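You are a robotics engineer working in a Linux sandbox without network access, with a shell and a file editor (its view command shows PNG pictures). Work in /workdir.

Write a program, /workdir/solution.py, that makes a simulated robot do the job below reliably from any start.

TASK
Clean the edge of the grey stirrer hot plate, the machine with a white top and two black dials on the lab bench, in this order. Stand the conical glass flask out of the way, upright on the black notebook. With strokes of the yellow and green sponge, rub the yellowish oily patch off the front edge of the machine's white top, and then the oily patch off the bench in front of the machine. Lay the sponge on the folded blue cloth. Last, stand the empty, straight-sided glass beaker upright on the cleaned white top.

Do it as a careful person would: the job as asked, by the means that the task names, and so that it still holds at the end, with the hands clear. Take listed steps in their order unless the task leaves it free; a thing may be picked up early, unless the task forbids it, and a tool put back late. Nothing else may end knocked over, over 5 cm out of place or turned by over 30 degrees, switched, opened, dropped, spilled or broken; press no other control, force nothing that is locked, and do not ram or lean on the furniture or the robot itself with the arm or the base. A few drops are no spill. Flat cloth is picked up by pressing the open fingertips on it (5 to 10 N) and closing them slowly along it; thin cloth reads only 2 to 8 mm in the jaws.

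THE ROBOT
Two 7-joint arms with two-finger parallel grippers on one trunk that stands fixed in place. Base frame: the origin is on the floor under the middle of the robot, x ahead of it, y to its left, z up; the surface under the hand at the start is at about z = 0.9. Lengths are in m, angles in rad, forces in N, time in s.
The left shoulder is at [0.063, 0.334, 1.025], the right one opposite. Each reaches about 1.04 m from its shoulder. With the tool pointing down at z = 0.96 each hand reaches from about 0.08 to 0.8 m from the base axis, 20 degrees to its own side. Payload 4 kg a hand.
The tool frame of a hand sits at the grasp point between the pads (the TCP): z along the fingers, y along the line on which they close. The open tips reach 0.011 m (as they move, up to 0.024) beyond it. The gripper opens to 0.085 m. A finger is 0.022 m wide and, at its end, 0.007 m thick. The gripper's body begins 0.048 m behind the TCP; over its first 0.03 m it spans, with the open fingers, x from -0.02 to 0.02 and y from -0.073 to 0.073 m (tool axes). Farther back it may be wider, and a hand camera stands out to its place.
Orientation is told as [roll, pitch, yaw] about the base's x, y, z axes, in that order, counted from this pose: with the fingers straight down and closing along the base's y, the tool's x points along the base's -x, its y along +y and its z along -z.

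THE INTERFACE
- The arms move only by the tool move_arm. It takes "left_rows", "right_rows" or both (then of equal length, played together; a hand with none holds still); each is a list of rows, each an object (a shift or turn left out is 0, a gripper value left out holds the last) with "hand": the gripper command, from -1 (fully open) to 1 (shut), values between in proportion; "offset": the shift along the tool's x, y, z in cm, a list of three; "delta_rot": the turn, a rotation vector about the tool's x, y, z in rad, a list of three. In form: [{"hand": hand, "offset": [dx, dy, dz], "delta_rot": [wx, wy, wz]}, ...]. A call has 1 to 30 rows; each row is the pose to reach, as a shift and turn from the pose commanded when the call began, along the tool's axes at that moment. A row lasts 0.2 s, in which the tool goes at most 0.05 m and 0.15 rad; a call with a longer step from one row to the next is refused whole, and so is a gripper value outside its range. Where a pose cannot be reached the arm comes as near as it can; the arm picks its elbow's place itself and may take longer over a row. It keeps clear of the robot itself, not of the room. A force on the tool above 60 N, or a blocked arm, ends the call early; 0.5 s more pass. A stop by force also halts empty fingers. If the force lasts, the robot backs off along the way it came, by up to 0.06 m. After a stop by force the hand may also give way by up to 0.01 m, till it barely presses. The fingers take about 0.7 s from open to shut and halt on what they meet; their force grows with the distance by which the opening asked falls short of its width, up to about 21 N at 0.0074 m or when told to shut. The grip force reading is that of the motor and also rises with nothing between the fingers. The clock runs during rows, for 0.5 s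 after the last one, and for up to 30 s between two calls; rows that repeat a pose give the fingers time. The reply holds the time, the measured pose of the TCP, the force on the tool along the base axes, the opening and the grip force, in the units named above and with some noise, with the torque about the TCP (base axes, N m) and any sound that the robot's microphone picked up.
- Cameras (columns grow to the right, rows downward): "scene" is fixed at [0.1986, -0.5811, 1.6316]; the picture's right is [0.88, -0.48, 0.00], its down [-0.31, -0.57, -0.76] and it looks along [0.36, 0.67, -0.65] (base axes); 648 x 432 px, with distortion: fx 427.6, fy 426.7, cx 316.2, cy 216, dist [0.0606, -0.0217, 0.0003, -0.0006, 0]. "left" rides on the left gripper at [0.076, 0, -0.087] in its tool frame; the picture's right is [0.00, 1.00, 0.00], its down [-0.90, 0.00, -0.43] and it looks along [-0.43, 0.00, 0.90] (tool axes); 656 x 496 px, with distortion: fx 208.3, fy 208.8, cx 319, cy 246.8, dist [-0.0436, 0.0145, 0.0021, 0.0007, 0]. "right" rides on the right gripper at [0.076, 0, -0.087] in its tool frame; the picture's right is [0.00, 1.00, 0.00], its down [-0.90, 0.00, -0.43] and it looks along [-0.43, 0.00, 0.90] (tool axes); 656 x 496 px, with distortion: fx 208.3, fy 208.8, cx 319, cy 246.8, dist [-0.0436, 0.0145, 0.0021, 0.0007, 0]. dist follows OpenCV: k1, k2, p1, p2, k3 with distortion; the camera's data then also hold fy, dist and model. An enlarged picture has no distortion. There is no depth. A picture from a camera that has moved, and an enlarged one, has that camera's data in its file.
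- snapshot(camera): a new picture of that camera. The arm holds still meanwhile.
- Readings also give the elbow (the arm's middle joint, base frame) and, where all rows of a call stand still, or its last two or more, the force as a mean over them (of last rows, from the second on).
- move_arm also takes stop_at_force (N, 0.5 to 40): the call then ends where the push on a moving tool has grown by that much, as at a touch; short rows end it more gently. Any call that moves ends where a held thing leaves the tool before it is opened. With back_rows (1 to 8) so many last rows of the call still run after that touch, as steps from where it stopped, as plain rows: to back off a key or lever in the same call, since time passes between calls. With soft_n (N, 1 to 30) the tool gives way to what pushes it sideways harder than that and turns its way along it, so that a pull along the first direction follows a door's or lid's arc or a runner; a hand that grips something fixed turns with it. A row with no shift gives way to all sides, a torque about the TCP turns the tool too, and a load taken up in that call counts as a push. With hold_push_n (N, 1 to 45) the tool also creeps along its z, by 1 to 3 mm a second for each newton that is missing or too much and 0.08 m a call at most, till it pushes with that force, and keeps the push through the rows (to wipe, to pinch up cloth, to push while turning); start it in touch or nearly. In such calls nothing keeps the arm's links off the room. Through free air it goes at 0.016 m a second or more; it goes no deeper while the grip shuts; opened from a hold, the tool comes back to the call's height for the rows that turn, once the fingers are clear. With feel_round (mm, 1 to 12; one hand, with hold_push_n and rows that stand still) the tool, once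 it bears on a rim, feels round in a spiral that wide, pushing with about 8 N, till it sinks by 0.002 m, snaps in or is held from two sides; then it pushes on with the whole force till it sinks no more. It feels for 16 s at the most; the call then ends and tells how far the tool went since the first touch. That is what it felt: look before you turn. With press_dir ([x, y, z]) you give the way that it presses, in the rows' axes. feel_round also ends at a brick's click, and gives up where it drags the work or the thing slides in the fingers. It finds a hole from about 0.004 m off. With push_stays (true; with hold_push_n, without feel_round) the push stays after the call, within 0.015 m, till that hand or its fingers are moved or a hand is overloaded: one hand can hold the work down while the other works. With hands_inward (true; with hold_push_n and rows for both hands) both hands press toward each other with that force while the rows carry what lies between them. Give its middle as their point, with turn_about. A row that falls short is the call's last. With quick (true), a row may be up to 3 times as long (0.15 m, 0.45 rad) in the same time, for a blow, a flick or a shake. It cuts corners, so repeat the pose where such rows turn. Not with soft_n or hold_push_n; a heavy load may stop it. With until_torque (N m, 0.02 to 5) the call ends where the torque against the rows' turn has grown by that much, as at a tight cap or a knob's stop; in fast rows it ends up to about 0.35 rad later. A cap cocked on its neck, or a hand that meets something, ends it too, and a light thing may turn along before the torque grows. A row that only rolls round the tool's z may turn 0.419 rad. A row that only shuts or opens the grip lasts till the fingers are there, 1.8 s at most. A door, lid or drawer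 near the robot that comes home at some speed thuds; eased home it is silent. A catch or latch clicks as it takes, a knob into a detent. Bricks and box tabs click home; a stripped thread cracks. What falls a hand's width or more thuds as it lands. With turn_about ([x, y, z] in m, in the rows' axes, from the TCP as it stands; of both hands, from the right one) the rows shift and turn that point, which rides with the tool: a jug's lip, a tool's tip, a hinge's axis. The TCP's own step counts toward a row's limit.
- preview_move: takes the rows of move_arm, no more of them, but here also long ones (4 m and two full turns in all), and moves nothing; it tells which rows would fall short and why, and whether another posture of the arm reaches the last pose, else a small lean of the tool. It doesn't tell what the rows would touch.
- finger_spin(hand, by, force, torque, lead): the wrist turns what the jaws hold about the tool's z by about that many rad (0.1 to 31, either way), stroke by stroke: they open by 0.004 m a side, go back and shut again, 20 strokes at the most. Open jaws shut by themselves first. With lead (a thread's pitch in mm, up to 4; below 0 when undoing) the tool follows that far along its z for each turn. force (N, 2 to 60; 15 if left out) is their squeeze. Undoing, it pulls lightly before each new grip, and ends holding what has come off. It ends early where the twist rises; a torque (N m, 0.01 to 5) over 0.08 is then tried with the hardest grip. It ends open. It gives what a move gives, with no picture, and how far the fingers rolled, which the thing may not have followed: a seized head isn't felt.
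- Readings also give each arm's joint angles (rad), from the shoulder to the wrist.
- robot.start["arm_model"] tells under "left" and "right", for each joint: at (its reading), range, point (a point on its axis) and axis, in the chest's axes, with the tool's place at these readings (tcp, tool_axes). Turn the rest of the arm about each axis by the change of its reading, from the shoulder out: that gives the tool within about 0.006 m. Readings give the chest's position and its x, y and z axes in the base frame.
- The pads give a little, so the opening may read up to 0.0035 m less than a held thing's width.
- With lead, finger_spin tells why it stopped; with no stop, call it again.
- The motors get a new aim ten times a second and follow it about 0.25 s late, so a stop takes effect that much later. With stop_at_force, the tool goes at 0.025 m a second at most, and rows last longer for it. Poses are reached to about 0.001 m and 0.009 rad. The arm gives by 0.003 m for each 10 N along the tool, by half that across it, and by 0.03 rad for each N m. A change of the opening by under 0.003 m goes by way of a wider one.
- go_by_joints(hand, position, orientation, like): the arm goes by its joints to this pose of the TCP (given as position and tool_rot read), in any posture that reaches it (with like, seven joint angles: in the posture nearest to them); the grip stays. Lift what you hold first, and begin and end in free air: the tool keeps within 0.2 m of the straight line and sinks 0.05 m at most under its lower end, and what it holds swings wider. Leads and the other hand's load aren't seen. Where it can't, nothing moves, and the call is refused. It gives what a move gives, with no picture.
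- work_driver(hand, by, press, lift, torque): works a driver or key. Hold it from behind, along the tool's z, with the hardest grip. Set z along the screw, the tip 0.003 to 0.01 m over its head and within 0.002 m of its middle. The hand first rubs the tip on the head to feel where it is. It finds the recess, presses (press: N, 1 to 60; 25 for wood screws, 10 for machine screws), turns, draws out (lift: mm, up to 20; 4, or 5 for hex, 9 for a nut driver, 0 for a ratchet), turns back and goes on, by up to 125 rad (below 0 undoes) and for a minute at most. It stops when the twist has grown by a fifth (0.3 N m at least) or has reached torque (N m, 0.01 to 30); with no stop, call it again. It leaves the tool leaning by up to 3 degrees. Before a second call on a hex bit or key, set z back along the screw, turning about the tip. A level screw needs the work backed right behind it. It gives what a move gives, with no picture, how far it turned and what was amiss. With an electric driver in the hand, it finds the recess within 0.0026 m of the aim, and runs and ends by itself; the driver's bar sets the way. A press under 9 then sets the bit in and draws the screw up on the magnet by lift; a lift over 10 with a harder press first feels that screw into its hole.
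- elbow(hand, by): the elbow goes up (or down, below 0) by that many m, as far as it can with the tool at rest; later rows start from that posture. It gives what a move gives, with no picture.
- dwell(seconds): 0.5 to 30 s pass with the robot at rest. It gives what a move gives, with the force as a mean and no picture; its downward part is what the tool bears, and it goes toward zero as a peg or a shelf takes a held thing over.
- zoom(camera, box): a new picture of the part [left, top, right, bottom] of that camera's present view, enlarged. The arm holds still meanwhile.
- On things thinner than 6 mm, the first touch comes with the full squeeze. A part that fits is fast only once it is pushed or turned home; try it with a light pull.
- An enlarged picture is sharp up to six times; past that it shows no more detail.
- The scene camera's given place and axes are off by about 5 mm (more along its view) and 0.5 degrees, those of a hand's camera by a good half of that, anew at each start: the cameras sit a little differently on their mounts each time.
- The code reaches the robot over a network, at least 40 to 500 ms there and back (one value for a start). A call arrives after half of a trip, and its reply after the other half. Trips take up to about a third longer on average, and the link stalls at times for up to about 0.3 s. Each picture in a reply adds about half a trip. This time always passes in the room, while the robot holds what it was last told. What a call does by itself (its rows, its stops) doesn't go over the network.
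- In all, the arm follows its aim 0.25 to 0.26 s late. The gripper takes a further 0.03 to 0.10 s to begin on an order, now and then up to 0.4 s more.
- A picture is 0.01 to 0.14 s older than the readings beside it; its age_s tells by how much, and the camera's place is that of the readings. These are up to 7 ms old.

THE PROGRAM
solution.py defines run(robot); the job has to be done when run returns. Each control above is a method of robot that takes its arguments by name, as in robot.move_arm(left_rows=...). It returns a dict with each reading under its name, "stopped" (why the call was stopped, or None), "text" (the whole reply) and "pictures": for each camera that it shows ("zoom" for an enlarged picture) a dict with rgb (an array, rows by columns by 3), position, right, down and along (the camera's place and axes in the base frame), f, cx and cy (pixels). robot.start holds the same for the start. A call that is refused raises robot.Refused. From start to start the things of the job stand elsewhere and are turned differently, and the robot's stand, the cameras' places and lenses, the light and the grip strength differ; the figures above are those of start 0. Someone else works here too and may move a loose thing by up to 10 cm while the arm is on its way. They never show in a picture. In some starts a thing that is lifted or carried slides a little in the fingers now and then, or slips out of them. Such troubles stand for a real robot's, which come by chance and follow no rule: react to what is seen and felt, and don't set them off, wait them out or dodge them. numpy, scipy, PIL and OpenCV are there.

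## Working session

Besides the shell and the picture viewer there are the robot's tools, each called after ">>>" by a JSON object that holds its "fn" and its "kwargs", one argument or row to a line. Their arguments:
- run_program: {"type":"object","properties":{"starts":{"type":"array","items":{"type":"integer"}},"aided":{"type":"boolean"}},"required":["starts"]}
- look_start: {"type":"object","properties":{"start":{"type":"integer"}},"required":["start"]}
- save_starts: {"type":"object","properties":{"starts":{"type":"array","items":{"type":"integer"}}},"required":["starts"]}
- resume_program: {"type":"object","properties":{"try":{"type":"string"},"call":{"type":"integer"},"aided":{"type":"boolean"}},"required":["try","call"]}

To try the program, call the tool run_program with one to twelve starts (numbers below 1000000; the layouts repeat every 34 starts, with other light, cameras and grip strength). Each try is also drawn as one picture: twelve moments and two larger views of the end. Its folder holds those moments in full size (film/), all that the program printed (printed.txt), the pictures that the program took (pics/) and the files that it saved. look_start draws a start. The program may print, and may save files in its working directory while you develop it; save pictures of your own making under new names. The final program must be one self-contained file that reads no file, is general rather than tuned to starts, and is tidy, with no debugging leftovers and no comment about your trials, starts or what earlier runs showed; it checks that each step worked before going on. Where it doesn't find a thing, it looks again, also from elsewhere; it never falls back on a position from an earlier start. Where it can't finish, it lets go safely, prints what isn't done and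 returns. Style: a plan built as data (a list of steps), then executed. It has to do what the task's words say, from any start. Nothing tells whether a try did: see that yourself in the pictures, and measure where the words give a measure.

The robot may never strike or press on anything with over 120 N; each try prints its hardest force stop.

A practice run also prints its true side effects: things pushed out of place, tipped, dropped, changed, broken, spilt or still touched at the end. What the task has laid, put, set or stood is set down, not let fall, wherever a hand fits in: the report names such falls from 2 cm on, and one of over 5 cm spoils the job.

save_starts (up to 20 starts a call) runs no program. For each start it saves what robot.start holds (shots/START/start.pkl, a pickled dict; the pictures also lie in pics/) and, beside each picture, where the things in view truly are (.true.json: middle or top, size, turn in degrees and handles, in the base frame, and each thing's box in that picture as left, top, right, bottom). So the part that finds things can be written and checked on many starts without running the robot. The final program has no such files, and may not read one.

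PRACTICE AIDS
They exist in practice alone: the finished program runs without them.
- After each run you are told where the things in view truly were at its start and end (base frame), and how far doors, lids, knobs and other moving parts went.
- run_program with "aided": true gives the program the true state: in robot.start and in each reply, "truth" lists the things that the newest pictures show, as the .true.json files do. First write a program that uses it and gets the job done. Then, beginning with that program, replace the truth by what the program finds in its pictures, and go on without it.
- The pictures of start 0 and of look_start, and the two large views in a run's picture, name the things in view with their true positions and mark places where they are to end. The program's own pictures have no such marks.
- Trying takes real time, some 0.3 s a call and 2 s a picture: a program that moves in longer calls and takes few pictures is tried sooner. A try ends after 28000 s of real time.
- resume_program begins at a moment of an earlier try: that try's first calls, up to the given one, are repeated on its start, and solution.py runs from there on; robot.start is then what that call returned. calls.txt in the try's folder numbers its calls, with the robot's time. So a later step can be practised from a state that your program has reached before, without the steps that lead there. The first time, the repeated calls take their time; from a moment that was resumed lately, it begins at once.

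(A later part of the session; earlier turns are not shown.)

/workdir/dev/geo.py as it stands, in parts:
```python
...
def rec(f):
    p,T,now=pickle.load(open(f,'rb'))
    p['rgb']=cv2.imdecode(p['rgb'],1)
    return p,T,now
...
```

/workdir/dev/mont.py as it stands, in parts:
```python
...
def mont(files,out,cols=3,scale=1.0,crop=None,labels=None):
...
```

```bash
cd /workdir; sed -n 800,1200p dev/src.py
```

```text
                self.locate(glass, arm)
                continue
            self.places[glass] = place._replace(xy=place.xy - camera_skew(view, arm.pose))
            on_spout = glass.spout and abs(wrap(grasp[3] - place.yaw, np.pi)) > 1.0
            if distance(self.places[glass].xy, grasp) < 0.006 and not on_spout:
                return pose_at(self.places[glass].xy, *grasp[2:])
        raise Setback(f"the hand did not get in line with the {glass.name}")

    def take_glass(self, glass):
        arm = self.arms[glass.hand]
        grasp = self.line_up(arm, glass)
        arm.go(backed(grasp, 0.055), pace=0.008)
        if arm.feel(grasp) or rim_sag(arm.look(), glass, arm.pose) is None:
            arm.go(backed(grasp, HOVER), pace=0.015)
            raise Setback(f"the fingers did not get round the {glass.name}")
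        arm.load, arm.source = glass, grasp
        arm.grip(glass.grip_width - 0.012)
        if abs(arm.opening - glass.grip_width) > 0.007:
            raise Setback(f"the fingers did not close on the {glass.name}")
        arm.first_sag = rim_sag(arm.look(), glass, arm.pose) or 0.0

    def held_sag(self, arm):
        """How far the held glass has slid down in the fingers."""
        glass = arm.load
        if arm.opening < glass.grip_width - 0.008:
            raise Setback(f"the {glass.name} slipped out of the fingers")
        sag = rim_sag(arm.look(), glass, arm.pose)
        return 0.0 if sag is None else max(sag - arm.first_sag, 0.0)

    def lift_glass(self, arm, foot):
        """Raises the held glass till its foot is at a height, watching the hold on the way."""
        start = arm.pose
        for pose in in_steps([start, at_height(start, foot + arm.load.grip_height)], 0.065):
            arm.go(pose, pace=0.008)
            if self.held_sag(arm) > 0.016:
                raise Setback(f"the {arm.load.name} slid down in the fingers")

    def glass_stand(self, arm, slab):
        """The pose in which the held glass stands on the middle of a slab."""
        glass, xy = arm.load, self.places[slab].xy
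        options = []
        for turn in np.arange(-1.2, 1.21, 0.1):
            stand = pose_at(xy, slab.top + glass.grip_height, arm.bearing(xy) + turn, arm.source[4])
            options.append((0.004 * abs(turn), [stand, backed(stand, HOVER)]))
        choice = self.choose(arm, options, self.obstacles(glass))
        if choice is None:
            raise Setback(f"there is no room over the {slab.name}")
        return choice[0]

    def stands_on(self, glass, slab):
        place = self.places[glass]
        return place.z == slab.top and self.margin(place.xy, slab) > glass.profile[0][1] + 0.005

    def stand_glass(self, glass, slab):
        """Stands a glass upright on the middle of a slab, and sees that it stands there."""
        arm = self.arms[glass.hand]
        if arm.load is not glass:
            self.take_glass(glass)
        self.lift_glass(arm, max(self.places[glass].z, slab.top) + CARRY_GAP)
        cruise = arm.pose[2]
        for _ in range(4):
            stand = self.glass_stand(arm, slab)
            self.travel(arm, at_height(stand, cruise))
            if not self.still_there(slab, arm):
                continue
            low = stand[2] + self.held_sag(arm) + CARRY_GAP
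            if low > cruise - 0.01:
                break
            arm.go(at_height(stand, low), pace=0.015)
            if self.still_there(slab, arm):
                break
        else:
            raise Setback(f"the {slab.name} did not stay in one place")
        if not self.touch_down(arm, stand[2]):
            arm.go(at_height(stand, cruise), pace=0.015)
            raise Setback(f"the {slab.name} was not felt under the {glass.name}")
        self.places[glass] = self.places[glass]._replace(xy=stand[:2], z=slab.top)
        self.release(arm)
        seen = self.examine(arm, arm.look(), glass, self.places[glass])
        self.places[glass] = seen or self.locate(glass, arm)
        if not self.stands_on(glass, slab):
            raise Setback(f"the {glass.name} does not stand on the {slab.name}")

    # ---- the sponge

    def sponge_grasp(self, arm, place):
        """A grasp across the sponge's middle, as square to it as there is room for, or None."""
        bearing, options = arm.bearing(place.xy), []
        for end, skew in product((0, np.pi), np.arange(-0.4, 0.41, 0.1)):
            turn = wrap(place.yaw + end + skew - bearing)
            grasp = pose_at(place.xy, place.z + SPONGE.grip_height, bearing + turn, SPONGE.lean)
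            options.append((0.002 * abs(turn + 0.3) + 0.07 * skew ** 2, [backed(grasp, 0.11), grasp]))
        choice = self.choose(arm, options, self.obstacles(*([WHITE_TOP] if place.z == WHITE_TOP.top else [])))
        return choice and choice[1]

    def draw_sponge_clear(self, arm):
        """Slides the sponge into the open under the shut fingertips."""
        place, options = self.places[SPONGE], []
        for length, way in product((0.03, 0.05), np.arange(0, 6.2, np.pi / 6)):
            end = place._replace(xy=place.xy + length * unit(way))
            if self.surface_height(end.xy) == place.z and self.sponge_grasp(arm, end) is not None:
                room = clearance([self.sponge_grasp(arm, end)], self.obstacles())
                for turn in np.arange(-1.5, 1.51, 0.25):
                    press = pose_at(place.xy, place.z + SPONGE.height + 0.016, arm.bearing(place.xy) + turn, 0.3)
                    options.append((0.002 * abs(turn) + 0.1 * length + ROOM - min(room, ROOM),
                                    [backed(press, HOVER), press, pose_at(end.xy, *press[2:])]))
        choice = self.choose(arm, options, self.obstacles(), opening=0.0)
        if choice is None:
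            raise Setback("there is no room to get at the sponge")
        above, press, end = choice
        self.travel(arm, above)
        arm.grip(0.0)
        arm.feel(at_height(press, press[2] - 0.012), force=6.0)
        arm.go(at_height(end, arm.pose[2] - 0.003), pace=0.005)
        arm.go(backed(end, 0.11), pace=0.02)
        arm.grip(OPEN)

    def take_sponge(self):
        """Pinches the sponge across its middle, unless the hand holds it already."""
        arm = self.arms[SPONGE.hand]
        if arm.load is SPONGE:
            return
        self.places[SPONGE] = self.spot_sponge(arm.look()) or self.locate(SPONGE, arm)
        for _ in range(6):
            before = self.places[SPONGE]
            grasp = self.sponge_grasp(arm, before)
            if grasp is None:
                self.draw_sponge_clear(arm)
            else:
                self.travel(arm, backed(grasp, 0.11))
            view = arm.look()
            place = self.spot_sponge(view)
            if not place:
                self.locate(SPONGE, arm)
                continue
            place = self.places[SPONGE] = place._replace(xy=place.xy - camera_skew(view, arm.pose))
            same = distance(place.xy, before.xy) < 0.006 and abs(wrap(place.yaw - before.yaw, np.pi)) < 0.1
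            if same and grasp is not None:
                break
        else:
            raise Setback("the hand did not get in line with the sponge")
        grasp = pose_at(place.xy, *grasp[2:])
        arm.go(backed(grasp, 0.05), pace=0.015)
        if arm.feel(grasp) and arm.pose[2] > grasp[2] + 0.005:
            arm.go(backed(grasp, 0.11), pace=0.02)
            raise Setback("the fingers did not get round the sponge")
        arm.load, arm.source = SPONGE, grasp
        arm.grip(SPONGE.grip_width)
        arm.go(at_height(grasp, grasp[2] + 0.07), pace=0.012)
        self.look_with_sponge(arm)

    @staticmethod
    def look_with_sponge(arm):
        view = arm.look()
        if not sponge_sits_well(view, arm.pose):
            raise Setback("the sponge does not sit well in the fingers")
        return view

    def lay_sponge(self):
        """Lays the sponge on the middle of the cloth, and sees that it lies there."""
        arm = self.arms[SPONGE.hand]
        self.take_sponge()
        for _ in range(4):
            front, over = self.way_to_cloth(arm)
            self.travel(arm, front)
            self.look_with_sponge(arm)
            if self.still_there(CLOTH, arm):
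                break
        else:
            raise Setback("the cloth did not stay in one place")
        arm.go(over, pace=0.02)
        if not self.touch_down(arm, CLOTH.top + SPONGE.hang):
            arm.go(front, pace=0.02)
            raise Setback("the cloth was not felt under the sponge")
        self.release(arm)
        arm.go(front)
        self.still_there(CLOTH, arm)
        self.places[SPONGE] = self.spot_sponge(arm.look()) or self.locate(SPONGE, arm)
        if not self.sponge_on_cloth():
            raise Setback("the sponge does not lie on the cloth")

    def way_to_cloth(self, arm):
        """Poses in front of the cloth and just over it: coming in low keeps the wrist off the shelf."""
        xy, options = self.places[CLOTH].xy, []
        for turn, short in product(np.arange(-0.9, 0.91, 0.1), (0.005, 0.015, 0.03)):
            heading = arm.bearing(xy) + turn
            over = pose_at(xy - short * unit(heading), CLOTH.top + SPONGE.hang + 0.02, heading, SPONGE.lean)
            front = pose_at(xy - 0.19 * unit(heading), over[2] + 0.14, heading, SPONGE.lean)
            options.append((0.004 * abs(turn) + 0.5 * short, [front, over]))
        choice = self.choose(arm, options, self.obstacles())
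        if choice is None:
            raise Setback("there is no room over the cloth")
        return choice

    def sponge_on_cloth(self):
        return self.margin(self.places[SPONGE].xy, CLOTH) > 0.035

    # ---- the oil

    def oil_field(self, surface):
        """The grid, its height and the cells in which oil is sought on a surface."""
        top = self.places[WHITE_TOP]
        if surface == "white top":
            grid = Grid(top.xy, 0.12, 0.001)
            return grid, top.z, self.margin(grid.xy, WHITE_TOP) > -0.004
        middle = top.xy - (DIALS_SHIFT + 0.09) * unit(top.yaw)
        grid = Grid(middle, 0.15, 0.001)
        return grid, BENCH, outside(grid.xy, middle, (0.07, MACHINE_HALF[1] + 0.02), top.yaw) < 0

    def front_strip(self, grid):
        """The cells along the white top's front edge."""
        xy, _, yaw = self.places[WHITE_TOP]
        half = WHITE_TOP.size[0] / 2
        return outside(grid.xy, xy - (half - 0.04) * unit(yaw), (0.028, half - 0.04), yaw) < 0

    def look_for_oil(self, arm, surface):
        """The cells with oil on a surface, from the first viewpoint that shows its patch."""
        grid, z, region = self.oil_field(surface)
        known = self.patches[surface]
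        if known.any():
            region = region & (grid.grown(known, 0.04) > 0)
        middle = grid.xy[region].mean(0)
        for turn in (0, 0.5, -0.5):
            heading = arm.bearing(middle) + turn
            viewpoint = pose_at(middle - 0.18 * unit(heading), z + 0.11, heading, SPONGE.lean)
            options = [(0.05 * rise, [at_height(viewpoint, viewpoint[2] + rise)]) for rise in (0, 0.05, 0.1, 0.15)]
            choice = self.choose(arm, options, self.obstacles(), load=SPONGE)
            if choice is None:
                continue
            self.travel(arm, choice[0])
            view = arm.zoom(self.look_with_sponge(arm), middle, (z,), 0.11)
            oil, examined = find_oil(view, grid, z, region & ~self.behind_glass(view, grid, z))
            if oil.any():
                return oil if known.any() else oil & (grid.grown(blobs(oil)[0], 0.04) > 0)
            if known.any() and examined[known].mean() > 0.95:
                return oil
        raise Setback(f"the patch on the {surface} was not seen")

    def behind_glass(self, view, grid, z):
        hidden = np.zeros(grid.xy.shape[:2], bool)
        for glass in (FLASK, BEAKER):
            if self.arms[glass.hand].load is not glass:
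                xy, foot, _ = self.places[glass]
                for level in np.linspace(foot, foot + glass.circles[0][0], 10):
                    if z <= level < view.eye[2] - 0.02:
                        scale = (view.eye[2] - z) / (view.eye[2] - level)
                        shadow = view.eye[:2] + scale * (xy - view.eye[:2])
                        hidden |= distance(grid.xy, shadow) < scale * glass.profile[0][1] + 0.005
        return hidden

    def free_lanes(self, arm, spots, z, heading, room):
        """Yields the ends of lanes across a heading that have room around them, and for each spot
        how much of the sponge's width passes over it there (0 to 1)."""
        middle, frame = spots.mean(0), np.array([unit(heading), unit(heading + np.pi / 2)])
        along, across = ((spots - middle) @ frame.T).T
        lattice = Grid((0, 0), distance(spots, middle).max() + SWEEP[1], 0.003).xy
        pose, shifts = pose_at(middle, z + SPONGE.grip_height, heading, SPONGE.lean), lattice @ frame
        if z == WHITE_TOP.top:
            free = clearance([pose], self.obstacles(WHITE_TOP), load=SPONGE, shifts=shifts) > room
            free &= self.margin(middle + shifts, WHITE_TOP) > 0.022
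        else:
            free = clearance([pose], self.obstacles(), load=SPONGE, shifts=shifts) > room
        for row, clear in zip(lattice, free):
            under = np.clip((SWEEP[0] - np.abs(along - row[0, 0])) / 0.015, 0, 1)
            useful = (np.abs(row[:, 1:] - across[under > 0]) < SWEEP[1]).any(1)
            for stretch in blobs([clear & useful])[:1]:
                first, last = row[stretch[0]][[0, -1]]
                swept = np.minimum(across + SWEEP[1], last[1]) - np.maximum(across - SWEEP[1], first[1])
                ends = [pose_at(middle + end @ frame, *pose[2:]) for end in (first, last)]
                if last[1] - first[1] > 0.03 and all(map(arm.reaches, ends)):
                    yield ends, under * np.maximum(swept, 0) / (2 * SWEEP[1])

    def plan_lanes(self, arm, spots, z):
        """A few lanes in which the sponge passes over all the spots, as roomy as can be, or None."""
        spots = spots[::len(spots) // 400 + 1]
        bearing = arm.bearing(spots.mean(0))
        for room in (ROOM, 0.018, 0.012, 0.007):
            options = [(1 - 0.05 * abs(turn), ends, share) for turn in np.arange(-1.2, 1.21, 0.2)
                       for ends, share in self.free_lanes(arm, spots, z, bearing + turn, room)]
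            lanes, lacking = [], np.full(len(spots), 0.9)
            while options and len(lanes) < 4:
                _, ends, share = max(options, key=lambda lane: lane[0] * lacking @ np.minimum(lane[2], lacking))
                lanes.append(ends)
                lacking = np.maximum(lacking - share, 0)
                if lacking.max() < 0.35:
                    return lanes
        return None

    def rub(self, arm, spots, z):
        """One round of strokes to and fro over some spots, at a steady push."""
        lanes = self.plan_lanes(arm, spots, z)
        if lanes is None and z == BENCH and self.arms[BEAKER.hand].load is None:
            self.hold_beaker_aside(spots.mean(0))
            lanes = self.plan_lanes(arm, spots, z)
        if lanes is None:
            raise Setback("there is no room for the strokes")
        for ends in lanes:
            above = at_height(np.mean(ends, 0), z + SPONGE.hang + 0.02)
            self.travel(arm, above)
            touched = self.touch_down(arm, z + SPONGE.hang)
            for _ in range(STROKES // 2 if touched else 0):
                arm.go(*(at_height(end, arm.pose[2]) for end in (*ends, above)), pace=0.01,
                       hold_push_n=RUB_FORCE, press_dir=(-UP @ axes(above)).tolist())
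            arm.go(above, pace=0.012)
            if not touched:
                raise Setback("the sponge did not meet the surface")

    def hold_beaker_aside(self, patch):
        """Picks the beaker up early, as it stands where the sponge has to go."""
        arm = self.arms[BEAKER.hand]
        self.rest(SPONGE.hand)
        self.take_glass(BEAKER)
        self.lift_glass(arm, WHITE_TOP.top + CARRY_GAP)
        self.travel(arm, pose_at(patch + (0, 0.22), arm.pose[2], -0.8, arm.source[4]))

    def rub_off(self, surface):
        """Rubs till no oil shows, then over the whole patch again for the film that hardly shows."""
        arm = self.arms[SPONGE.hand]
        self.take_sponge()
        grid, z, region = self.oil_field(surface)
        patch = self.patches.setdefault(surface, region & self.front_strip(grid))
        polished = False
        for _ in range(8):
            oil = self.look_for_oil(arm, surface)
            if polished and not oil.any():
                return
            patch |= oil
            if z == BENCH:
                self.watch_beaker()
            polished = not oil.any()
            self.rub(arm, grid.xy[patch], z)
        raise Setback(f"oil still shows on the {surface}")

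    def watch_beaker(self):
        """Checks where the beaker stands, since the strokes on the bench pass close to it."""
        arm = self.arms[BEAKER.hand]
        if arm.load is None:
            seen = self.examine(arm, arm.look(), BEAKER, self.places[BEAKER])
            self.places[BEAKER] = seen or self.locate(BEAKER, arm)


Step = namedtuple("Step", "aim action arguments")

PLAN = [
    Step("find the things on the bench", Job.survey, ()),
    Step("stand the flask on the notebook", Job.stand_glass, (FLASK, NOTEBOOK)),
    Step("take the sponge", Job.take_sponge, ()),
    Step("rub the oil off the white top", Job.rub_off, ("white top",)),
    Step("rub the oil off the bench", Job.rub_off, ("bench",)),
    Step("lay the sponge on the cloth", Job.lay_sponge, ()),
    Step("take the right hand clear", Job.rest, ("right",)),
    Step("stand the beaker on the white top", Job.stand_glass, (BEAKER, WHITE_TOP)),
    Step("take the left hand clear", Job.rest, ("left",)),
]


def attempt(aim, action, *arguments):
    """Does one action; False, with the reason printed, if it did not work."""
    try:
        action(*arguments)
    except Setback as setback:
        print(f"Could not {aim}: {setback}.")
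        return False
    return True


def carry_out(job, step):
    """Does a step; after a setback the hands are freed and it is begun again."""
    for _ in range(ATTEMPTS):
        if attempt(step.aim, step.action, job, *step.arguments):
            return True
        for side, arm in job.arms.items():
            attempt(f"free the {side} hand", job.put_back, arm)
    return False


def run(robot):
    job = Job(robot)
    for index, step in enumerate(PLAN):
        if not carry_out(job, step):
            for side in job.arms:
                attempt(f"take the {side} hand clear", job.rest, side)
            print("Not done: " + "; ".join(left.aim for left in PLAN[index:]) + ".")
            return
    print("All steps are done.")
```

```bash
cd /workdir; cat dev/wrap.py dev/ed.py dev/geo.py dev/sm.py; ls dev; ls runs | tail -40
```

```text
# ============================ development harness (not part of the final program)
import pickle as _pickle, sys as _sys, traceback as _tb
def _log(*a):
    with open("log.txt", "a") as f: f.write(" ".join(map(str, a)) + "\n")
def _fmt(v):
    if isinstance(v, Place): return "(%.4f %.4f z%.3f yaw%.0f)" % (*v.xy, v.z, np.degrees(v.yaw))
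    if isinstance(v, (Slab, Glass, Sponge)): return v.name
    if isinstance(v, np.ndarray): return str(np.round(v, 4).tolist()) if v.size < 8 else ("<%d cells>" % v.sum() if v.dtype == bool else "<%d>" % len(v))
    if isinstance(v, (list, tuple)): return "[" + ", ".join(_fmt(x) for x in v[:6]) + "]"
    if isinstance(v, float): return "%.4f" % v
    if isinstance(v, (str, bool, int, type(None), np.bool_)): return str(v)
    return "."
class _Proxy:
    def __init__(self, robot):
        self.r, self.start, self.Refused, self.n, self.truth = robot, robot.start, robot.Refused, 0, {}
        self.note("start", {}, robot.start)
    def note(self, name, kw, r):
        for x in r.get("truth") or []:
            o = self.truth.get(x["name"]); self.truth[x["name"]] = x
            if "centre" in x and x["name"] not in ("test tube", "cap") and (o is not None and np.linalg.norm(np.subtract(o["centre"], x["centre"])) > 0.0025):
                _log("      *", x["name"], x["centre"], x.get("tilt"), x.get("yaw"))
        stack = [f.name for f in _tb.extract_stack() if f.name in _NAMES]
        if name in ("move_arm", "go_by_joints"):
            h = kw.get("hand") or ("left" if "left_rows" in kw else "right")
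            extra = [l for l in r["text"].split("\n") if not l.startswith(("clock", "left_", "right_", "chest", "left joints", "right joints", "stopped in"))]
            _log(" ", self.n, r["clock"], h[0], stack[-1] if stack else "", len(kw.get(h + "_rows", [])) or "J", r[h + "_position"], r[h + "_tool_rot"], "F", r[h + "_ft_force"], "w", r[h + "_grip_width"], r[h + "_grasp_force"], "el", np.round(r[h + "_elbow"], 2).tolist(), "q", np.round(r[h + "_joint angles"], 1).tolist(), (r["stopped"] or "")[:75], extra or "")
        for c, p in (r.get("pictures") or {}).items():
            tag = stack[-1] if stack else "start"
            _pickle.dump((dict(p, rgb=cv2.imencode(".png", p["rgb"])[1]), dict(self.truth), {k: v for k, v in r.items() if k not in ("pictures", "truth")}), open(f"x_{self.n:03d}_{tag}_{kw.get('camera', c)}{'_zoom' if c == 'zoom' else ''}.pkl", "wb"))
    def __getattr__(self, name):
        def call(**kw):
            r = getattr(self.r, name)(**kw); self.n += 1; self.note(name, kw, r); return r
        return call
_NAMES = {k for k in vars(Job) if not k.startswith("_")} - {"travel", "route"}
_P = [None]
def _trace(name):
    f = globals()[name]
    def g(*a, **k):
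        _PEAKS.clear()
        out = f(*a, **k); _log("    >", _P[0].n, name, " ".join(s for s in map(_fmt, a) if s != "."), "=>", _fmt(out), ("score %.2f" % (_PEAKS[0] if name == "measure_glass" else max(_PEAKS))) if _PEAKS else ""); return out
    globals()[name] = g
_PEAKS = []
_peak = Grid.peak
def _pk(self, s):
    o = _peak(self, s); _PEAKS.append(o[1]); return o
Grid.peak = _pk
for _n in "find_slab measure_glass rim_sag camera_skew find_sponge sponge_sits_well find_cylinder find_balance find_oil".split(): _trace(_n)
_attempt = attempt
def attempt(aim, *a):
    _log("STEP", aim); ok = _attempt(aim, *a)
    if not ok: _log("SETBACK")
    return ok
_choose = Job.choose
def _ch(arm, options, blocks, opening=OPEN, load=None, **k):
    c = _choose(arm, options, blocks, opening, load, **k)
    _log("    > choose", _sys._getframe(1).f_code.co_name, _fmt(c), c and "room %.4f" % clearance([c[0], *in_steps(c, 0.02)], blocks, opening, load)); return c
Job.choose = staticmethod(_ch)
_pl = Job.plan_lanes
def _plan(self, arm, spots, z):
    c = _pl(self, arm, spots, z)
    _pickle.dump((spots, z, {k.name: tuple(v) for k, v in self.places.items()}, [tuple(b) for b in self.fixtures]), open("lanes_%03d.pkl" % _P[0].n, "wb"))
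    _log("    > lanes", _fmt(c), c and "room %.4f" % clearance(sum(c, []), self.obstacles(*([WHITE_TOP] if z > 0.95 else [])), load=SPONGE)); return c
Job.plan_lanes = _plan
_run = run
def run(robot):
    _P[0] = _Proxy(robot)
    _run(_P[0])
class Ed:
    def __init__(s,f='src.py'): s.f=f; s.t=open(f).read()
    def rep(s,a,b):
        assert s.t.count(a)==1,(s.t.count(a),a); s.t=s.t.replace(a,b)
    def between(s,a,b,new):
        assert s.t.count(a)==1,(s.t.count(a),a); i=s.t.index(a); j=s.t.index(b,i+1); s.t=s.t[:i]+new+s.t[j:]
    def save(s):
        open(s.f,'w').write(s.t); compile(s.t,s.f,'exec')
        open('../solution.py','w').write(open('src.py').read()+open('wrap.py').read())
import pickle,numpy as np,cv2,json
def load(s): return pickle.load(open(f'/workdir/shots/{s}/start.pkl','rb'))
def things(s):
    T={}
    for c in ['scene','left','right']:
        for t in json.load(open(f'/workdir/shots/{s}/pics/000_{c}.true.json'))['things']:
            T[t['name']]=t
    return T
def origin(s):
    T=things(s); p=T['stirrer plate stir dial']['pivot']
    return np.array([p[0]+0.146,p[1]+0.045,0])   # middle of the white top
def ray(p,uv):
    K=np.array([[p['f'],0,p['cx']],[0,p.get('fy',p['f']),p['cy']],[0,0,1]])
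    n=cv2.undistortPoints(np.array(uv,float).reshape(-1,1,2),K,np.array(p.get('dist',np.zeros(5)),float)).reshape(-1,2)
    d=n[:,:1]*np.array(p['right'])+n[:,1:]*np.array(p['down'])+np.array(p['along'])
    return d/np.linalg.norm(d,axis=1,keepdims=True)
def tri(os,ds):
    A=0;b=0
    for o,d in zip(os,ds):
        P=np.eye(3)-np.outer(d,d);A=A+P;b=b+P@o
    x=np.linalg.solve(A,b)
    return x,[round(float(np.linalg.norm(np.cross(x-o,d))),4) for o,d in zip(os,ds)]
def onz(p,uv,z):
    d=ray(p,uv);o=np.array(p['position']);return o+d*((z-o[2])/d[:,2:])
import glob
def rec(f):
    p,T,now=pickle.load(open(f,'rb'))
    p['rgb']=cv2.imdecode(p['rgb'],1)
    return p,T,now
def recs(run,tag):
    return sorted(glob.glob(f'/workdir/runs/{run}/x_[0-9][0-9][0-9]_{tag}.pkl'))
import sys,re,glob
for d in sorted(glob.glob(f'/workdir/runs/{sys.argv[1]}_start*'),key=lambda d:int(d.split('start')[1])):
    L=open(d+'/log.txt').read().split('\n')
    g=lambda k:[l.split('=> ')[1].strip() for l in L if k in l and '=>' in l]
    sc=lambda k:' '.join(x.split('score ')[1][2:]+('N' if x.startswith('None') else '') for x in g(k))
    sag=lambda k:' '.join(x if x=='None' else str(round(1000*float(x))) for x in g(k))
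    print(d.split('_')[-1],'| fl',sc('measure_glass flask'),'sag',sag('rim_sag flask'),'| bk',sc('measure_glass beaker'),'sag',sag('rim_sag beaker'),'| top',sc('] white top'),'nb',sc('] notebook'),'cl',sc('] blue cloth'),'cyl',sc('find_cyl'),'bal',sc('find_bal'),'| oil',' '.join(re.search(r'\d+',x)[0] for x in g('find_oil')),'| room',min(float(l.split('room ')[1]) for l in L if 'room ' in l and '> ' in l))
aided.py
aided_run.py
base.py
e1.py
e2.py
e3.py
e4.py
e5.py
e6.py
e7.py
e8.py
ed.py
g.py
geo.py
jt.py
m1.png
m2.png
mont.py
oilv.py
sm.py
src.py
t2.py
tab.py
vis.py
wrap.py
003_start5
004_start8
005_start0
005_start1
005_start2
005_start3
006_start0
007_start0
008_start2
008_start3
009_start0
009_start1
009_start2
009_start3
009_start4
009_start8
010_start1
011_start1
012_start1
012_start10
012_start4
012_start5
012_start6
012_start7
012_start8
012_start9
013_start11
013_start12
013_start13
013_start14
013_start15
013_start16
013_start17
013_start5
```

```bash
cd /workdir; cut -c1-230 runs/013_start11/log.txt | head -70; ls runs/013_start11 | head -50; cat runs/013_start11/printed.txt
```

```text
STEP find the things on the bench
  1 6.0 l survey 27 [0.3, 0.3506, 1.2602] [-0.002, 0.351, -3.141] F [-1.0, -0.7, -0.4] w 0.085 0.1 el [-0.09, 0.31, 1.42] q [-0.1, -0.4, 0.0, 1.5, -0.0, 1.7, 0.1]  
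  2 12.0 r survey 27 [0.3602, -0.0994, 1.2801] [0.0, 0.354, -3.142] F [-0.4, -0.1, -0.8] w 0.0851 0.1 el [0.07, -0.32, 1.45] q [0.9, 0.0, -0.0, 1.1, 0.3, 1.7, -0.8]  
    > 4 find_slab [., ., ., .] white top None => (0.6780 0.1700 z1.000 yaw0) score 0.69
    > 4 find_slab [., ., ., .] notebook None => (0.4900 -0.2100 z0.913 yaw12) score 0.71
    > 4 find_slab [., ., ., .] blue cloth None => (0.7740 -0.0580 z0.920 yaw-6) score 0.62
    > 5 measure_glass flask (0.6450 0.1650 z1.000 yaw0) => None score 0.36
    > 6 measure_glass flask (0.7175 -0.2225 z0.900 yaw0) => None score 0.24
    > 7 measure_glass flask (0.5900 -0.0375 z0.900 yaw0) => None score 0.27
    > 8 measure_glass beaker (0.3875 0.3450 z0.900 yaw0) => (0.3899 0.3474 z0.900 yaw273) score 0.87
    > 8 find_sponge 0.9000 => (0.5772 -0.0177 z0.900 yaw75) 
    > 11 measure_glass flask (0.6450 0.1650 z1.000 yaw0) => None score 0.36
    > 12 measure_glass flask (0.3800 0.3450 z0.900 yaw0) => (0.3760 0.3482 z0.900 yaw0) score 0.62
    > 12 find_cylinder [., ., ., .] (0.7740 -0.0580 z0.920 yaw-6) => [0.706, -0.216] score 0.56
    > 12 find_balance [., ., ., .] (0.6780 0.1700 z1.000 yaw0) => [0.618, 0.44] score 0.51
STEP stand the flask on the notebook
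    > choose glass_grasp [[0.3558, 0.3042, 1.0887, 1.1406, 0.65], [0.376, 0.3482, 1.025, 1.1406, 0.65], [0.376, 0.3482, 1.05, 1.1406, 0.65]] room 0.0108
  13 18.6 r line_up J [0.3592, -0.0319, 1.2795] [0.005, 0.402, -2.95] F [-0.4, -0.5, -0.4] w 0.0851 0.0 el [0.09, -0.3, 1.44] q [0.9, 0.1, -0.1, 1.1, 0.3, 1.7, -0.7]  
  14 19.8 r line_up J [0.3581, 0.0355, 1.2804] [-0.002, 0.45, -2.761] F [0.7, -0.4, -0.2] w 0.0851 0.0 el [0.1, -0.27, 1.44] q [1.0, 0.2, -0.0, 1.0, 0.3, 1.6, -0.6]  
  15 21.0 r line_up J [0.358, 0.1021, 1.2799] [0.002, 0.501, -2.573] F [-0.2, -1.1, -0.6] w 0.0851 0.1 el [0.11, -0.24, 1.43] q [1.1, 0.2, -0.1, 0.9, 0.3, 1.5, -0.5]  
  16 22.2 r line_up J [0.3571, 0.1696, 1.2723] [0.002, 0.552, -2.382] F [-1.0, 0.6, -0.7] w 0.0851 0.1 el [0.13, -0.22, 1.42] q [1.1, 0.3, -0.1, 0.9, 0.3, 1.4, -0.4]  
  17 23.6 r line_up J [0.3568, 0.2366, 1.2667] [0.002, 0.602, -2.189] F [0.0, -0.8, 0.5] w 0.0851 0.0 el [0.15, -0.18, 1.41] q [1.1, 0.4, -0.1, 0.8, 0.2, 1.4, -0.2]  
SETBACK
STEP free the left hand
STEP free the right hand
STEP stand the flask on the notebook
    > choose glass_grasp [[0.3558, 0.3042, 1.0887, 1.1406, 0.65], [0.376, 0.3482, 1.025, 1.1406, 0.65], [0.376, 0.3482, 1.05, 1.1406, 0.65]] room 0.0108
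  18 24.8 r line_up 3 [0.3611, 0.2635, 1.2684] [-0.006, 0.637, -2.068] F [0.6, -20.0, -1.7] w 0.0848 0.1 el [0.16, -0.17, 1.4] q [1.0, 0.5, -0.2, 0.7, 0.1, 1.3, -0.1]  
  19 26.0 r line_up 3 [0.3595, 0.2922, 1.2632] [-0.005, 0.628, -1.995] F [4.8, -32.9, -1.3] w 0.0845 0.0 el [0.18, -0.14, 1.38] q [1.0, 0.6, -0.2, 0.6, 0.1, 1.4, -0.0]  
  20 28.1 r line_up 8 [0.3587, 0.3238, 1.1022] [-0.068, 0.663, -2.08] F [9.6, -3.8, 10.0] w 0.0853 0.1 el [0.17, -0.14, 1.39] q [1.0, 0.5, -0.2, 1.2, 0.1, 0.8, -0.1]  
    > 22 measure_glass flask (0.3760 0.3482 z0.900 yaw0) => (0.3776 0.3370 z0.900 yaw0) score 0.57
    > 22 camera_skew [0.3587, 0.3238, 1.1022, 1.1035, 0.6641] => [0.0, -0.0] 
    > choose glass_grasp [[0.3416, 0.3046, 1.0887, 0.7324, 0.65], [0.3776, 0.337, 1.025, 0.7324, 0.65], [0.3776, 0.337, 1.05, 0.7324, 0.65]] room 0.0136
  23 29.6 r line_up 3 [0.3577, 0.311, 1.1022] [-0.043, 0.648, -2.26] F [19.2, -5.1, 10.0] w 0.0853 0.0 el [0.14, -0.14, 1.39] q [1.2, 0.5, 0.0, 1.2, 0.2, 0.8, -0.4]  
  24 30.8 r line_up 3 [0.346, 0.3028, 1.1007] [-0.038, 0.637, -2.438] F [24.7, -8.0, 8.1] w 0.0853 0.1 el [0.11, -0.12, 1.39] q [1.3, 0.5, 0.1, 1.2, 0.3, 0.9, -0.6]  
  25 31.9 r line_up 2 [0.3221, 0.3121, 1.0768] [0.154, 0.686, -2.3] F [1.4, -0.3, 0.6] w 0.0853 0.0 el [0.08, -0.1, 1.38] q [1.5, 0.6, 0.2, 1.2, 0.4, 0.9, -0.8]  
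    > 27 measure_glass flask (0.3776 0.3370 z0.900 yaw0) => None score 0.46
    > 30 measure_glass flask (0.6400 0.1650 z1.000 yaw0) => None score 0.36
    > 31 measure_glass flask (0.3775 0.3475 z0.900 yaw0) => (0.3759 0.3475 z0.900 yaw0) score 0.62
    > choose glass_grasp [[0.3557, 0.3035, 1.0887, 1.1404, 0.65], [0.3759, 0.3475, 1.025, 1.1404, 0.65], [0.3759, 0.3475, 1.05, 1.1404, 0.65]] room 0.0108
  32 34.2 r line_up 2 [0.3229, 0.31, 1.0886] [0.005, 0.693, -2.396] F [0.2, 0.8, -0.4] w 0.0853 0.1 el [0.09, -0.12, 1.39] q [1.4, 0.5, 0.2, 1.2, 0.4, 0.8, -0.7]  
  33 35.3 r line_up 3 [0.3386, 0.3072, 1.0879] [0.0, 0.672, -2.199] F [-1.0, 0.0, 0.3] w 0.0853 0.1 el [0.13, -0.14, 1.39] q [1.3, 0.5, 0.0, 1.3, 0.3, 0.7, -0.4]  
  34 36.5 r line_up 3 [0.3563, 0.3029, 1.0881] [-0.003, 0.649, -2.004] F [0.1, -0.1, 0.2] w 0.0853 0.0 el [0.17, -0.15, 1.39] q [1.0, 0.5, -0.2, 1.3, 0.1, 0.7, -0.1]  
    > 36 measure_glass flask (0.3759 0.3475 z0.900 yaw0) => None score 0.35
    > 39 measure_glass flask (0.6375 0.1625 z1.000 yaw0) => None score 0.17
    > 40 measure_glass flask (0.3775 0.3450 z0.900 yaw0) => (0.3759 0.3482 z0.900 yaw0) score 0.62
    > choose glass_grasp [[0.3557, 0.3042, 1.0887, 1.1408, 0.65], [0.3759, 0.3482, 1.025, 1.1408, 0.65], [0.3759, 0.3482, 1.05, 1.1408, 0.65]] room 0.0108
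    > 42 measure_glass flask (0.3759 0.3482 z0.900 yaw0) => None score 0.35
    > 45 measure_glass flask (0.6375 0.1625 z1.000 yaw0) => None score 0.17
    > 46 measure_glass flask (0.3775 0.3450 z0.900 yaw0) => (0.3759 0.3482 z0.900 yaw0) score 0.62
    > choose glass_grasp [[0.3557, 0.3042, 1.0887, 1.1408, 0.65], [0.3759, 0.3482, 1.025, 1.1408, 0.65], [0.3759, 0.3482, 1.05, 1.1408, 0.65]] room 0.0108
    > 48 measure_glass flask (0.3759 0.3482 z0.900 yaw0) => None score 0.36
    > 51 measure_glass flask (0.6375 0.1625 z1.000 yaw0) => None score 0.17
    > 52 measure_glass flask (0.3775 0.3450 z0.900 yaw0) => (0.3759 0.3482 z0.900 yaw0) score 0.62
    > choose glass_grasp [[0.3557, 0.3042, 1.0887, 1.1408, 0.65], [0.3759, 0.3482, 1.025, 1.1408, 0.65], [0.3759, 0.3482, 1.05, 1.1408, 0.65]] room 0.0108
    > 54 measure_glass flask (0.3759 0.3482 z0.900 yaw0) => None score 0.36
    > 57 measure_glass flask (0.6375 0.1625 z1.000 yaw0) => None score 0.17
    > 58 measure_glass flask (0.3775 0.3450 z0.900 yaw0) => (0.3759 0.3482 z0.900 yaw0) score 0.62
SETBACK
STEP free the left hand
STEP free the right hand
STEP stand the flask on the notebook
    > choose glass_grasp [[0.3557, 0.3042, 1.0887, 1.1408, 0.65], [0.3759, 0.3482, 1.025, 1.1408, 0.65], [0.3759, 0.3482, 1.05, 1.1408, 0.65]] room 0.0108
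    > 60 measure_glass flask (0.3759 0.3482 z0.900 yaw0) => None score 0.35
    > 63 measure_glass flask (0.6375 0.1625 z1.000 yaw0) => None score 0.17
    > 64 measure_glass flask (0.3775 0.3450 z0.900 yaw0) => (0.3759 0.3482 z0.900 yaw0) score 0.62
    > choose glass_grasp [[0.3557, 0.3042, 1.0887, 1.1408, 0.65], [0.3759, 0.3482, 1.025, 1.1408, 0.65], [0.3759, 0.3482, 1.05, 1.1408, 0.65]] room 0.0108
    > 66 measure_glass flask (0.3759 0.3482 z0.900 yaw0) => None score 0.36
    > 69 measure_glass flask (0.6375 0.1625 z1.000 yaw0) => None score 0.17
    > 70 measure_glass flask (0.3775 0.3450 z0.900 yaw0) => (0.3759 0.3482 z0.900 yaw0) score 0.62
calls.txt
film
film.png
log.txt
pics
printed.txt
solution.py
x_000_start_left.pkl
x_000_start_right.pkl
x_000_start_scene.pkl
x_003_survey_left.pkl
x_004_survey_right.pkl
x_005_examine_left_zoom.pkl
x_006_examine_right_zoom.pkl
x_007_examine_right_zoom.pkl
x_008_examine_left_zoom.pkl
x_009_locate_left.pkl
x_010_locate_right.pkl
x_011_examine_left_zoom.pkl
x_012_examine_left_zoom.pkl
x_021_line_up_right.pkl
x_022_examine_right_zoom.pkl
x_026_line_up_right.pkl
x_027_examine_right_zoom.pkl
x_028_locate_left.pkl
x_029_locate_right.pkl
x_030_examine_left_zoom.pkl
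x_031_examine_left_zoom.pkl
x_035_line_up_right.pkl
x_036_examine_right_zoom.pkl
x_037_locate_left.pkl
x_038_locate_right.pkl
x_039_examine_right_zoom.pkl
x_040_examine_left_zoom.pkl
x_041_line_up_right.pkl
x_042_examine_right_zoom.pkl
x_043_locate_left.pkl
x_044_locate_right.pkl
x_045_examine_right_zoom.pkl
x_046_examine_left_zoom.pkl
x_047_line_up_right.pkl
x_048_examine_right_zoom.pkl
x_049_locate_left.pkl
x_050_locate_right.pkl
x_051_examine_right_zoom.pkl
x_052_examine_left_zoom.pkl
x_053_line_up_right.pkl
x_054_examine_right_zoom.pkl
x_055_locate_left.pkl
x_056_locate_right.pkl
Could not stand the flask on the notebook: go_by_joints was refused: it found no way there; nothing moved.
Could not stand the flask on the notebook: the hand did not get in line with the flask.
Could not stand the flask on the notebook: the hand did not get in line with the flask.
Could not stand the flask on the notebook: the hand did not get in line with the flask.
Could not stand the flask on the notebook: the hand did not get in line with the flask.
Could not take the right hand clear: stopped in row 8 (right hand): the arm was blocked (hand on the other arm); the commanded pose is now the measured one.
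Not done: stand the flask on the notebook; take the sponge; rub the oil off the white top; rub the oil off the bench; lay the sponge on the cloth; take the right hand clear; stand the beaker on the white top; take the left hand clear.
```

```bash
cd /workdir; grep -n "STEP lay" -A32 runs/013_start15/log.txt | cut -c1-200; cat dev/mont.py
```

```text
224:STEP lay the sponge on the cloth
225-    > choose way_to_cloth [[0.4998, -0.172, 1.117, 0.355, 0.45], [0.6733, -0.1077, 0.977, 0.355, 0.45]] room 0.0406
226-      * sponge [0.277, -0.041, 1.09] None None
227-  138 284.6 r lay_sponge 6 [0.2739, -0.0459, 1.117] [-0.009, 0.452, -2.206] F [-0.4, 0.0, -0.5] w 0.0316 8.8 el [0.03, -0.42, 1.44] q [1.2, -0.2, 0.2, 1.9, 0.1, 1.0, -0.0]  
228-      * sponge [0.334, -0.074, 1.09] None None
229-  139 286.6 r lay_sponge J [0.3305, -0.0774, 1.1168] [-0.003, 0.45, -2.349] F [0.6, 0.5, -0.2] w 0.0316 8.2 el [0.01, -0.39, 1.44] q [0.7, -0.2, 0.0, 1.9, -0.0, 1.0, 0.1]  
230-      * sponge [0.392, -0.106, 1.09] None None
231-  140 287.9 r lay_sponge J [0.3873, -0.1091, 1.1169] [-0.005, 0.45, -2.498] F [0.3, -0.5, -0.3] w 0.0316 9.0 el [0.02, -0.36, 1.44] q [0.6, -0.1, 0.0, 1.8, -0.0, 1.0, 0.1]  
232-      * sponge [0.449, -0.138, 1.09] None None
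233-  141 289.0 r lay_sponge J [0.4439, -0.1404, 1.1168] [-0.004, 0.448, -2.644] F [0.2, -0.1, 0.1] w 0.0316 8.9 el [0.05, -0.34, 1.45] q [0.5, -0.0, 0.1, 1.8, -0.0, 1.0, 0.1]  
234-      * sponge [0.506, -0.171, 1.09] None None
235-  142 290.2 r lay_sponge J [0.5004, -0.1726, 1.1165] [-0.003, 0.449, -2.782] F [0.2, 0.2, -0.6] w 0.0316 8.7 el [0.08, -0.33, 1.45] q [0.5, 0.1, 0.1, 1.7, -0.0, 1.0, 0.0]  
236-    > 143 sponge_sits_well [0.5004, -0.1726, 1.1165, 0.3609, 0.449] => True 
237-    > 144 find_slab [.] blue cloth (0.6780 -0.1060 z0.920 yaw0) => (0.6860 -0.1100 z0.920 yaw0) score 0.75
238-      * sponge [0.679, -0.107, 0.951] None None
239-  145 293.9 r lay_sponge 13 [0.6732, -0.1089, 0.978] [0.003, 0.452, -2.789] F [0.8, -0.9, -0.4] w 0.0316 8.9 el [0.28, -0.26, 1.38] q [0.4, 0.6, 0.0, 1.4, -0.0, 0.7, 0.0]  
240-      * sponge [0.679, -0.107, 0.939] None None
241-  146 296.2 r touch_down 14 [0.6729, -0.1087, 0.9639] [0.003, 0.454, -2.789] F [-0.4, 0.3, 2.8] w 0.0321 9.7 el [0.28, -0.25, 1.38] q [0.4, 0.6, 0.0, 1.4, -0.0, 0.7, 0.0] stopped in row 9 (right h
242-  147 297.8 r touch_down 8 [0.6734, -0.1086, 0.9613] [0.002, 0.454, -2.789] F [-0.8, -0.4, 4.0] w 0.0321 9.9 el [0.28, -0.25, 1.37] q [0.4, 0.6, 0.0, 1.4, -0.0, 0.7, 0.0] stopped in row 5 (right h
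243-  148 299.4 r release 3 [0.6735, -0.1081, 0.9609] [-0.002, 0.446, -2.79] F [-1.4, -1.2, 0.5] w 0.0415 6.3 el [0.28, -0.25, 1.37] q [0.4, 0.6, 0.0, 1.4, -0.0, 0.7, 0.0]  
244-      * sponge [0.67, -0.105, 0.936] None None
245-  149 301.1 r release 3 [0.6733, -0.1084, 0.9605] [-0.002, 0.446, -2.79] F [-0.2, 0.0, -0.1] w 0.0851 0.1 el [0.28, -0.25, 1.37] q [0.4, 0.6, 0.0, 1.4, -0.0, 0.7, 0.0]  
246-      * sponge [0.666, -0.105, 0.936] None None
247-  150 303.1 r release 7 [0.6413, -0.1198, 1.0323] [-0.002, 0.446, -2.79] F [-0.1, -0.5, 0.9] w 0.0851 0.1 el [0.23, -0.27, 1.4] q [0.4, 0.4, 0.0, 1.4, -0.0, 0.8, 0.0]  
248-      * sponge [0.659, -0.106, 0.937] None None
249-  151 304.9 r lay_sponge 6 [0.4989, -0.172, 1.1155] [0.002, 0.452, -2.789] F [-0.6, 0.5, 0.0] w 0.0851 0.0 el [0.08, -0.33, 1.45] q [0.4, 0.0, 0.0, 1.7, -0.0, 1.0, 0.0]  
250-    > 152 find_slab [.] blue cloth (0.6780 -0.1060 z0.920 yaw0) => (0.6820 -0.1100 z0.920 yaw0) score 0.48
251-    > 153 find_sponge 0.9000 => (0.6662 -0.1024 z0.900 yaw35) 
252-    > 153 find_sponge 0.9130 => (0.6601 -0.1051 z0.913 yaw35) 
253-    > 153 find_sponge 0.9200 => (0.6568 -0.1063 z0.920 yaw35) 
254-STEP take the right hand clear
255-      * sponge [0.645, -0.108, 0.936] None None
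256-  154 307.8 r rest 8 [0.4973, -0.172, 1.2802] [0.004, 0.452, -2.789] F [-0.3, 0.0, 0.1] w 0.0851 0.0 el [0.1, -0.32, 1.44] q [0.4, 0.1, 0.0, 1.1, -0.0, 1.5, 0.0]  
import sys,cv2,numpy as np
def mont(files,out,cols=3,scale=1.0,crop=None,labels=None):
    ims=[]
    for i,f in enumerate(files):
        im=cv2.imread(f) if isinstance(f,str) else f
        if crop: im=im[crop[1]:crop[3],crop[0]:crop[2]]
        im=cv2.resize(im,None,fx=scale,fy=scale,interpolation=cv2.INTER_CUBIC if scale>1 else cv2.INTER_AREA).copy()
        if labels: cv2.putText(im,str(labels[i]),(3,14),0,0.5,(0,255,255),1)
        ims.append(im)
    h=max(i.shape[0] for i in ims);w=max(i.shape[1] for i in ims)
    rows=(len(ims)+cols-1)//cols
    M=np.zeros((rows*h,cols*w,3),np.uint8)
    for k,im in enumerate(ims):
        M[k//cols*h:k//cols*h+im.shape[0],k%cols*w:k%cols*w+im.shape[1]]=im
    cv2.imwrite(out,M)
```

```bash
cd /workdir; for d in runs/009_start{0,2,3} runs/012_start* runs/013_start*; do echo "== $d"; awk '/STEP lay the sponge/{f=1} f&&/touch_down/{g=1} g' $d/log.txt | grep -E "\* sponge|\* .*cloth|r release|r rest" | sed -E 's/None None//; s/ F .*//; s/^ +//' | awk '{ if ($1=="*") printf "%s%s%s%s ", substr($2,1,2),$3,$4,$5; else printf "t%s ", $2 } END {print ""}' | cut -c1-420; done
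```

```text
== runs/009_start0
t259.5 t261.1 t263.2 t267.8 
== runs/009_start2
t277.4 t279.1 t281.1 t286.2 
== runs/009_start3
t299.5 sp[0.739,-0.048,0.936] t301.9 sp[0.736,-0.049,0.936] t304.2 t310.4 
== runs/012_start1
t409.1 sp[0.671,-0.163,0.936] t410.8 sp[0.667,-0.164,0.936] t412.9 t418.0 t419.9 t421.8 
== runs/012_start10
t443.6 sp[0.645,-0.143,0.936] t445.4 sp[0.642,-0.143,0.936] t447.7 t453.6 t455.7 t457.6 
== runs/012_start4
t260.1 sp[0.675,-0.11,0.936] t261.6 sp[0.67,-0.11,0.936] t263.6 t268.0 t269.8 t271.4 
== runs/012_start5

== runs/012_start6
t305.2 sp[0.681,-0.125,0.936] t306.8 sp[0.677,-0.126,0.936] t308.8 t313.1 t314.8 t316.5 
== runs/012_start7
t287.1 t288.7 sp[0.624,-0.11,0.936] t290.8 t295.6 t296.8 t298.1 
== runs/012_start8
t492.8 t494.6 t496.8 t502.2 t503.7 t505.1 t506.6 t508.0 
== runs/012_start9
t349.4 sp[0.625,-0.056,0.936] t351.0 sp[0.621,-0.056,0.936] t353.1 t357.8 t359.1 t360.3 
== runs/013_start11

== runs/013_start12
t331.7 sp[0.673,-0.164,0.936] t333.2 sp[0.669,-0.166,0.936] t335.2 t339.7 t341.6 t343.6 
== runs/013_start13
t362.6 sp[0.67,-0.164,0.936] t364.2 sp[0.666,-0.165,0.936] t366.2 t370.7 t372.6 t374.6 
== runs/013_start14
t292.5 t294.3 t296.4 t301.2 t303.2 t305.2 
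== runs/013_start15
t299.4 sp[0.67,-0.105,0.936] t301.1 sp[0.666,-0.105,0.936] t303.1 sp[0.659,-0.106,0.937] sp[0.645,-0.108,0.936] t307.8 sp[0.635,-0.109,0.936] t309.7 t311.7 
== runs/013_start16
t286.9 sp[0.625,-0.16,0.936] t288.7 sp[0.621,-0.16,0.936] t291.1 t296.6 t298.9 t301.0 
== runs/013_start17
t288.0 sp[0.669,-0.112,0.936] t289.6 sp[0.665,-0.113,0.936] t291.7 t296.5 t298.5 t300.5 
== runs/013_start5
t469.7 t471.7 sp[0.626,-0.058,0.936] t474.1 t480.6 t483.0 t485.3 
```

```bash
cd /workdir/dev; cat > v.py <<'E'
import sys
from geo import *; from mont import mont
fs=[f for a in sys.argv[2:] for f in sorted(glob.glob('/workdir/runs/'+a))]
ims=[cv2.resize(rec(f)[0]['rgb'][...,::-1],None,fx=1,fy=1) if f.endswith('pkl') else cv2.imread(f) for f in fs]
H=int(sys.argv[1])
ims=[cv2.resize(i,(int(i.shape[1]*H/i.shape[0]),H),interpolation=cv2.INTER_AREA) for i in ims]
mont(ims,'m1.png',cols=min(len(ims),max(1,1500//max(i.shape[1] for i in ims))),labels=[f.split('/')[3].split('_')[1]+' '+f.split('/')[-1][:22] for f in fs])
E
python3 v.py 370 '013_start11/x_00[345]*' '013_start11/x_012*' '013_start15/x_153*' '013_start15/x_144*'
```

```text
(no output)
```

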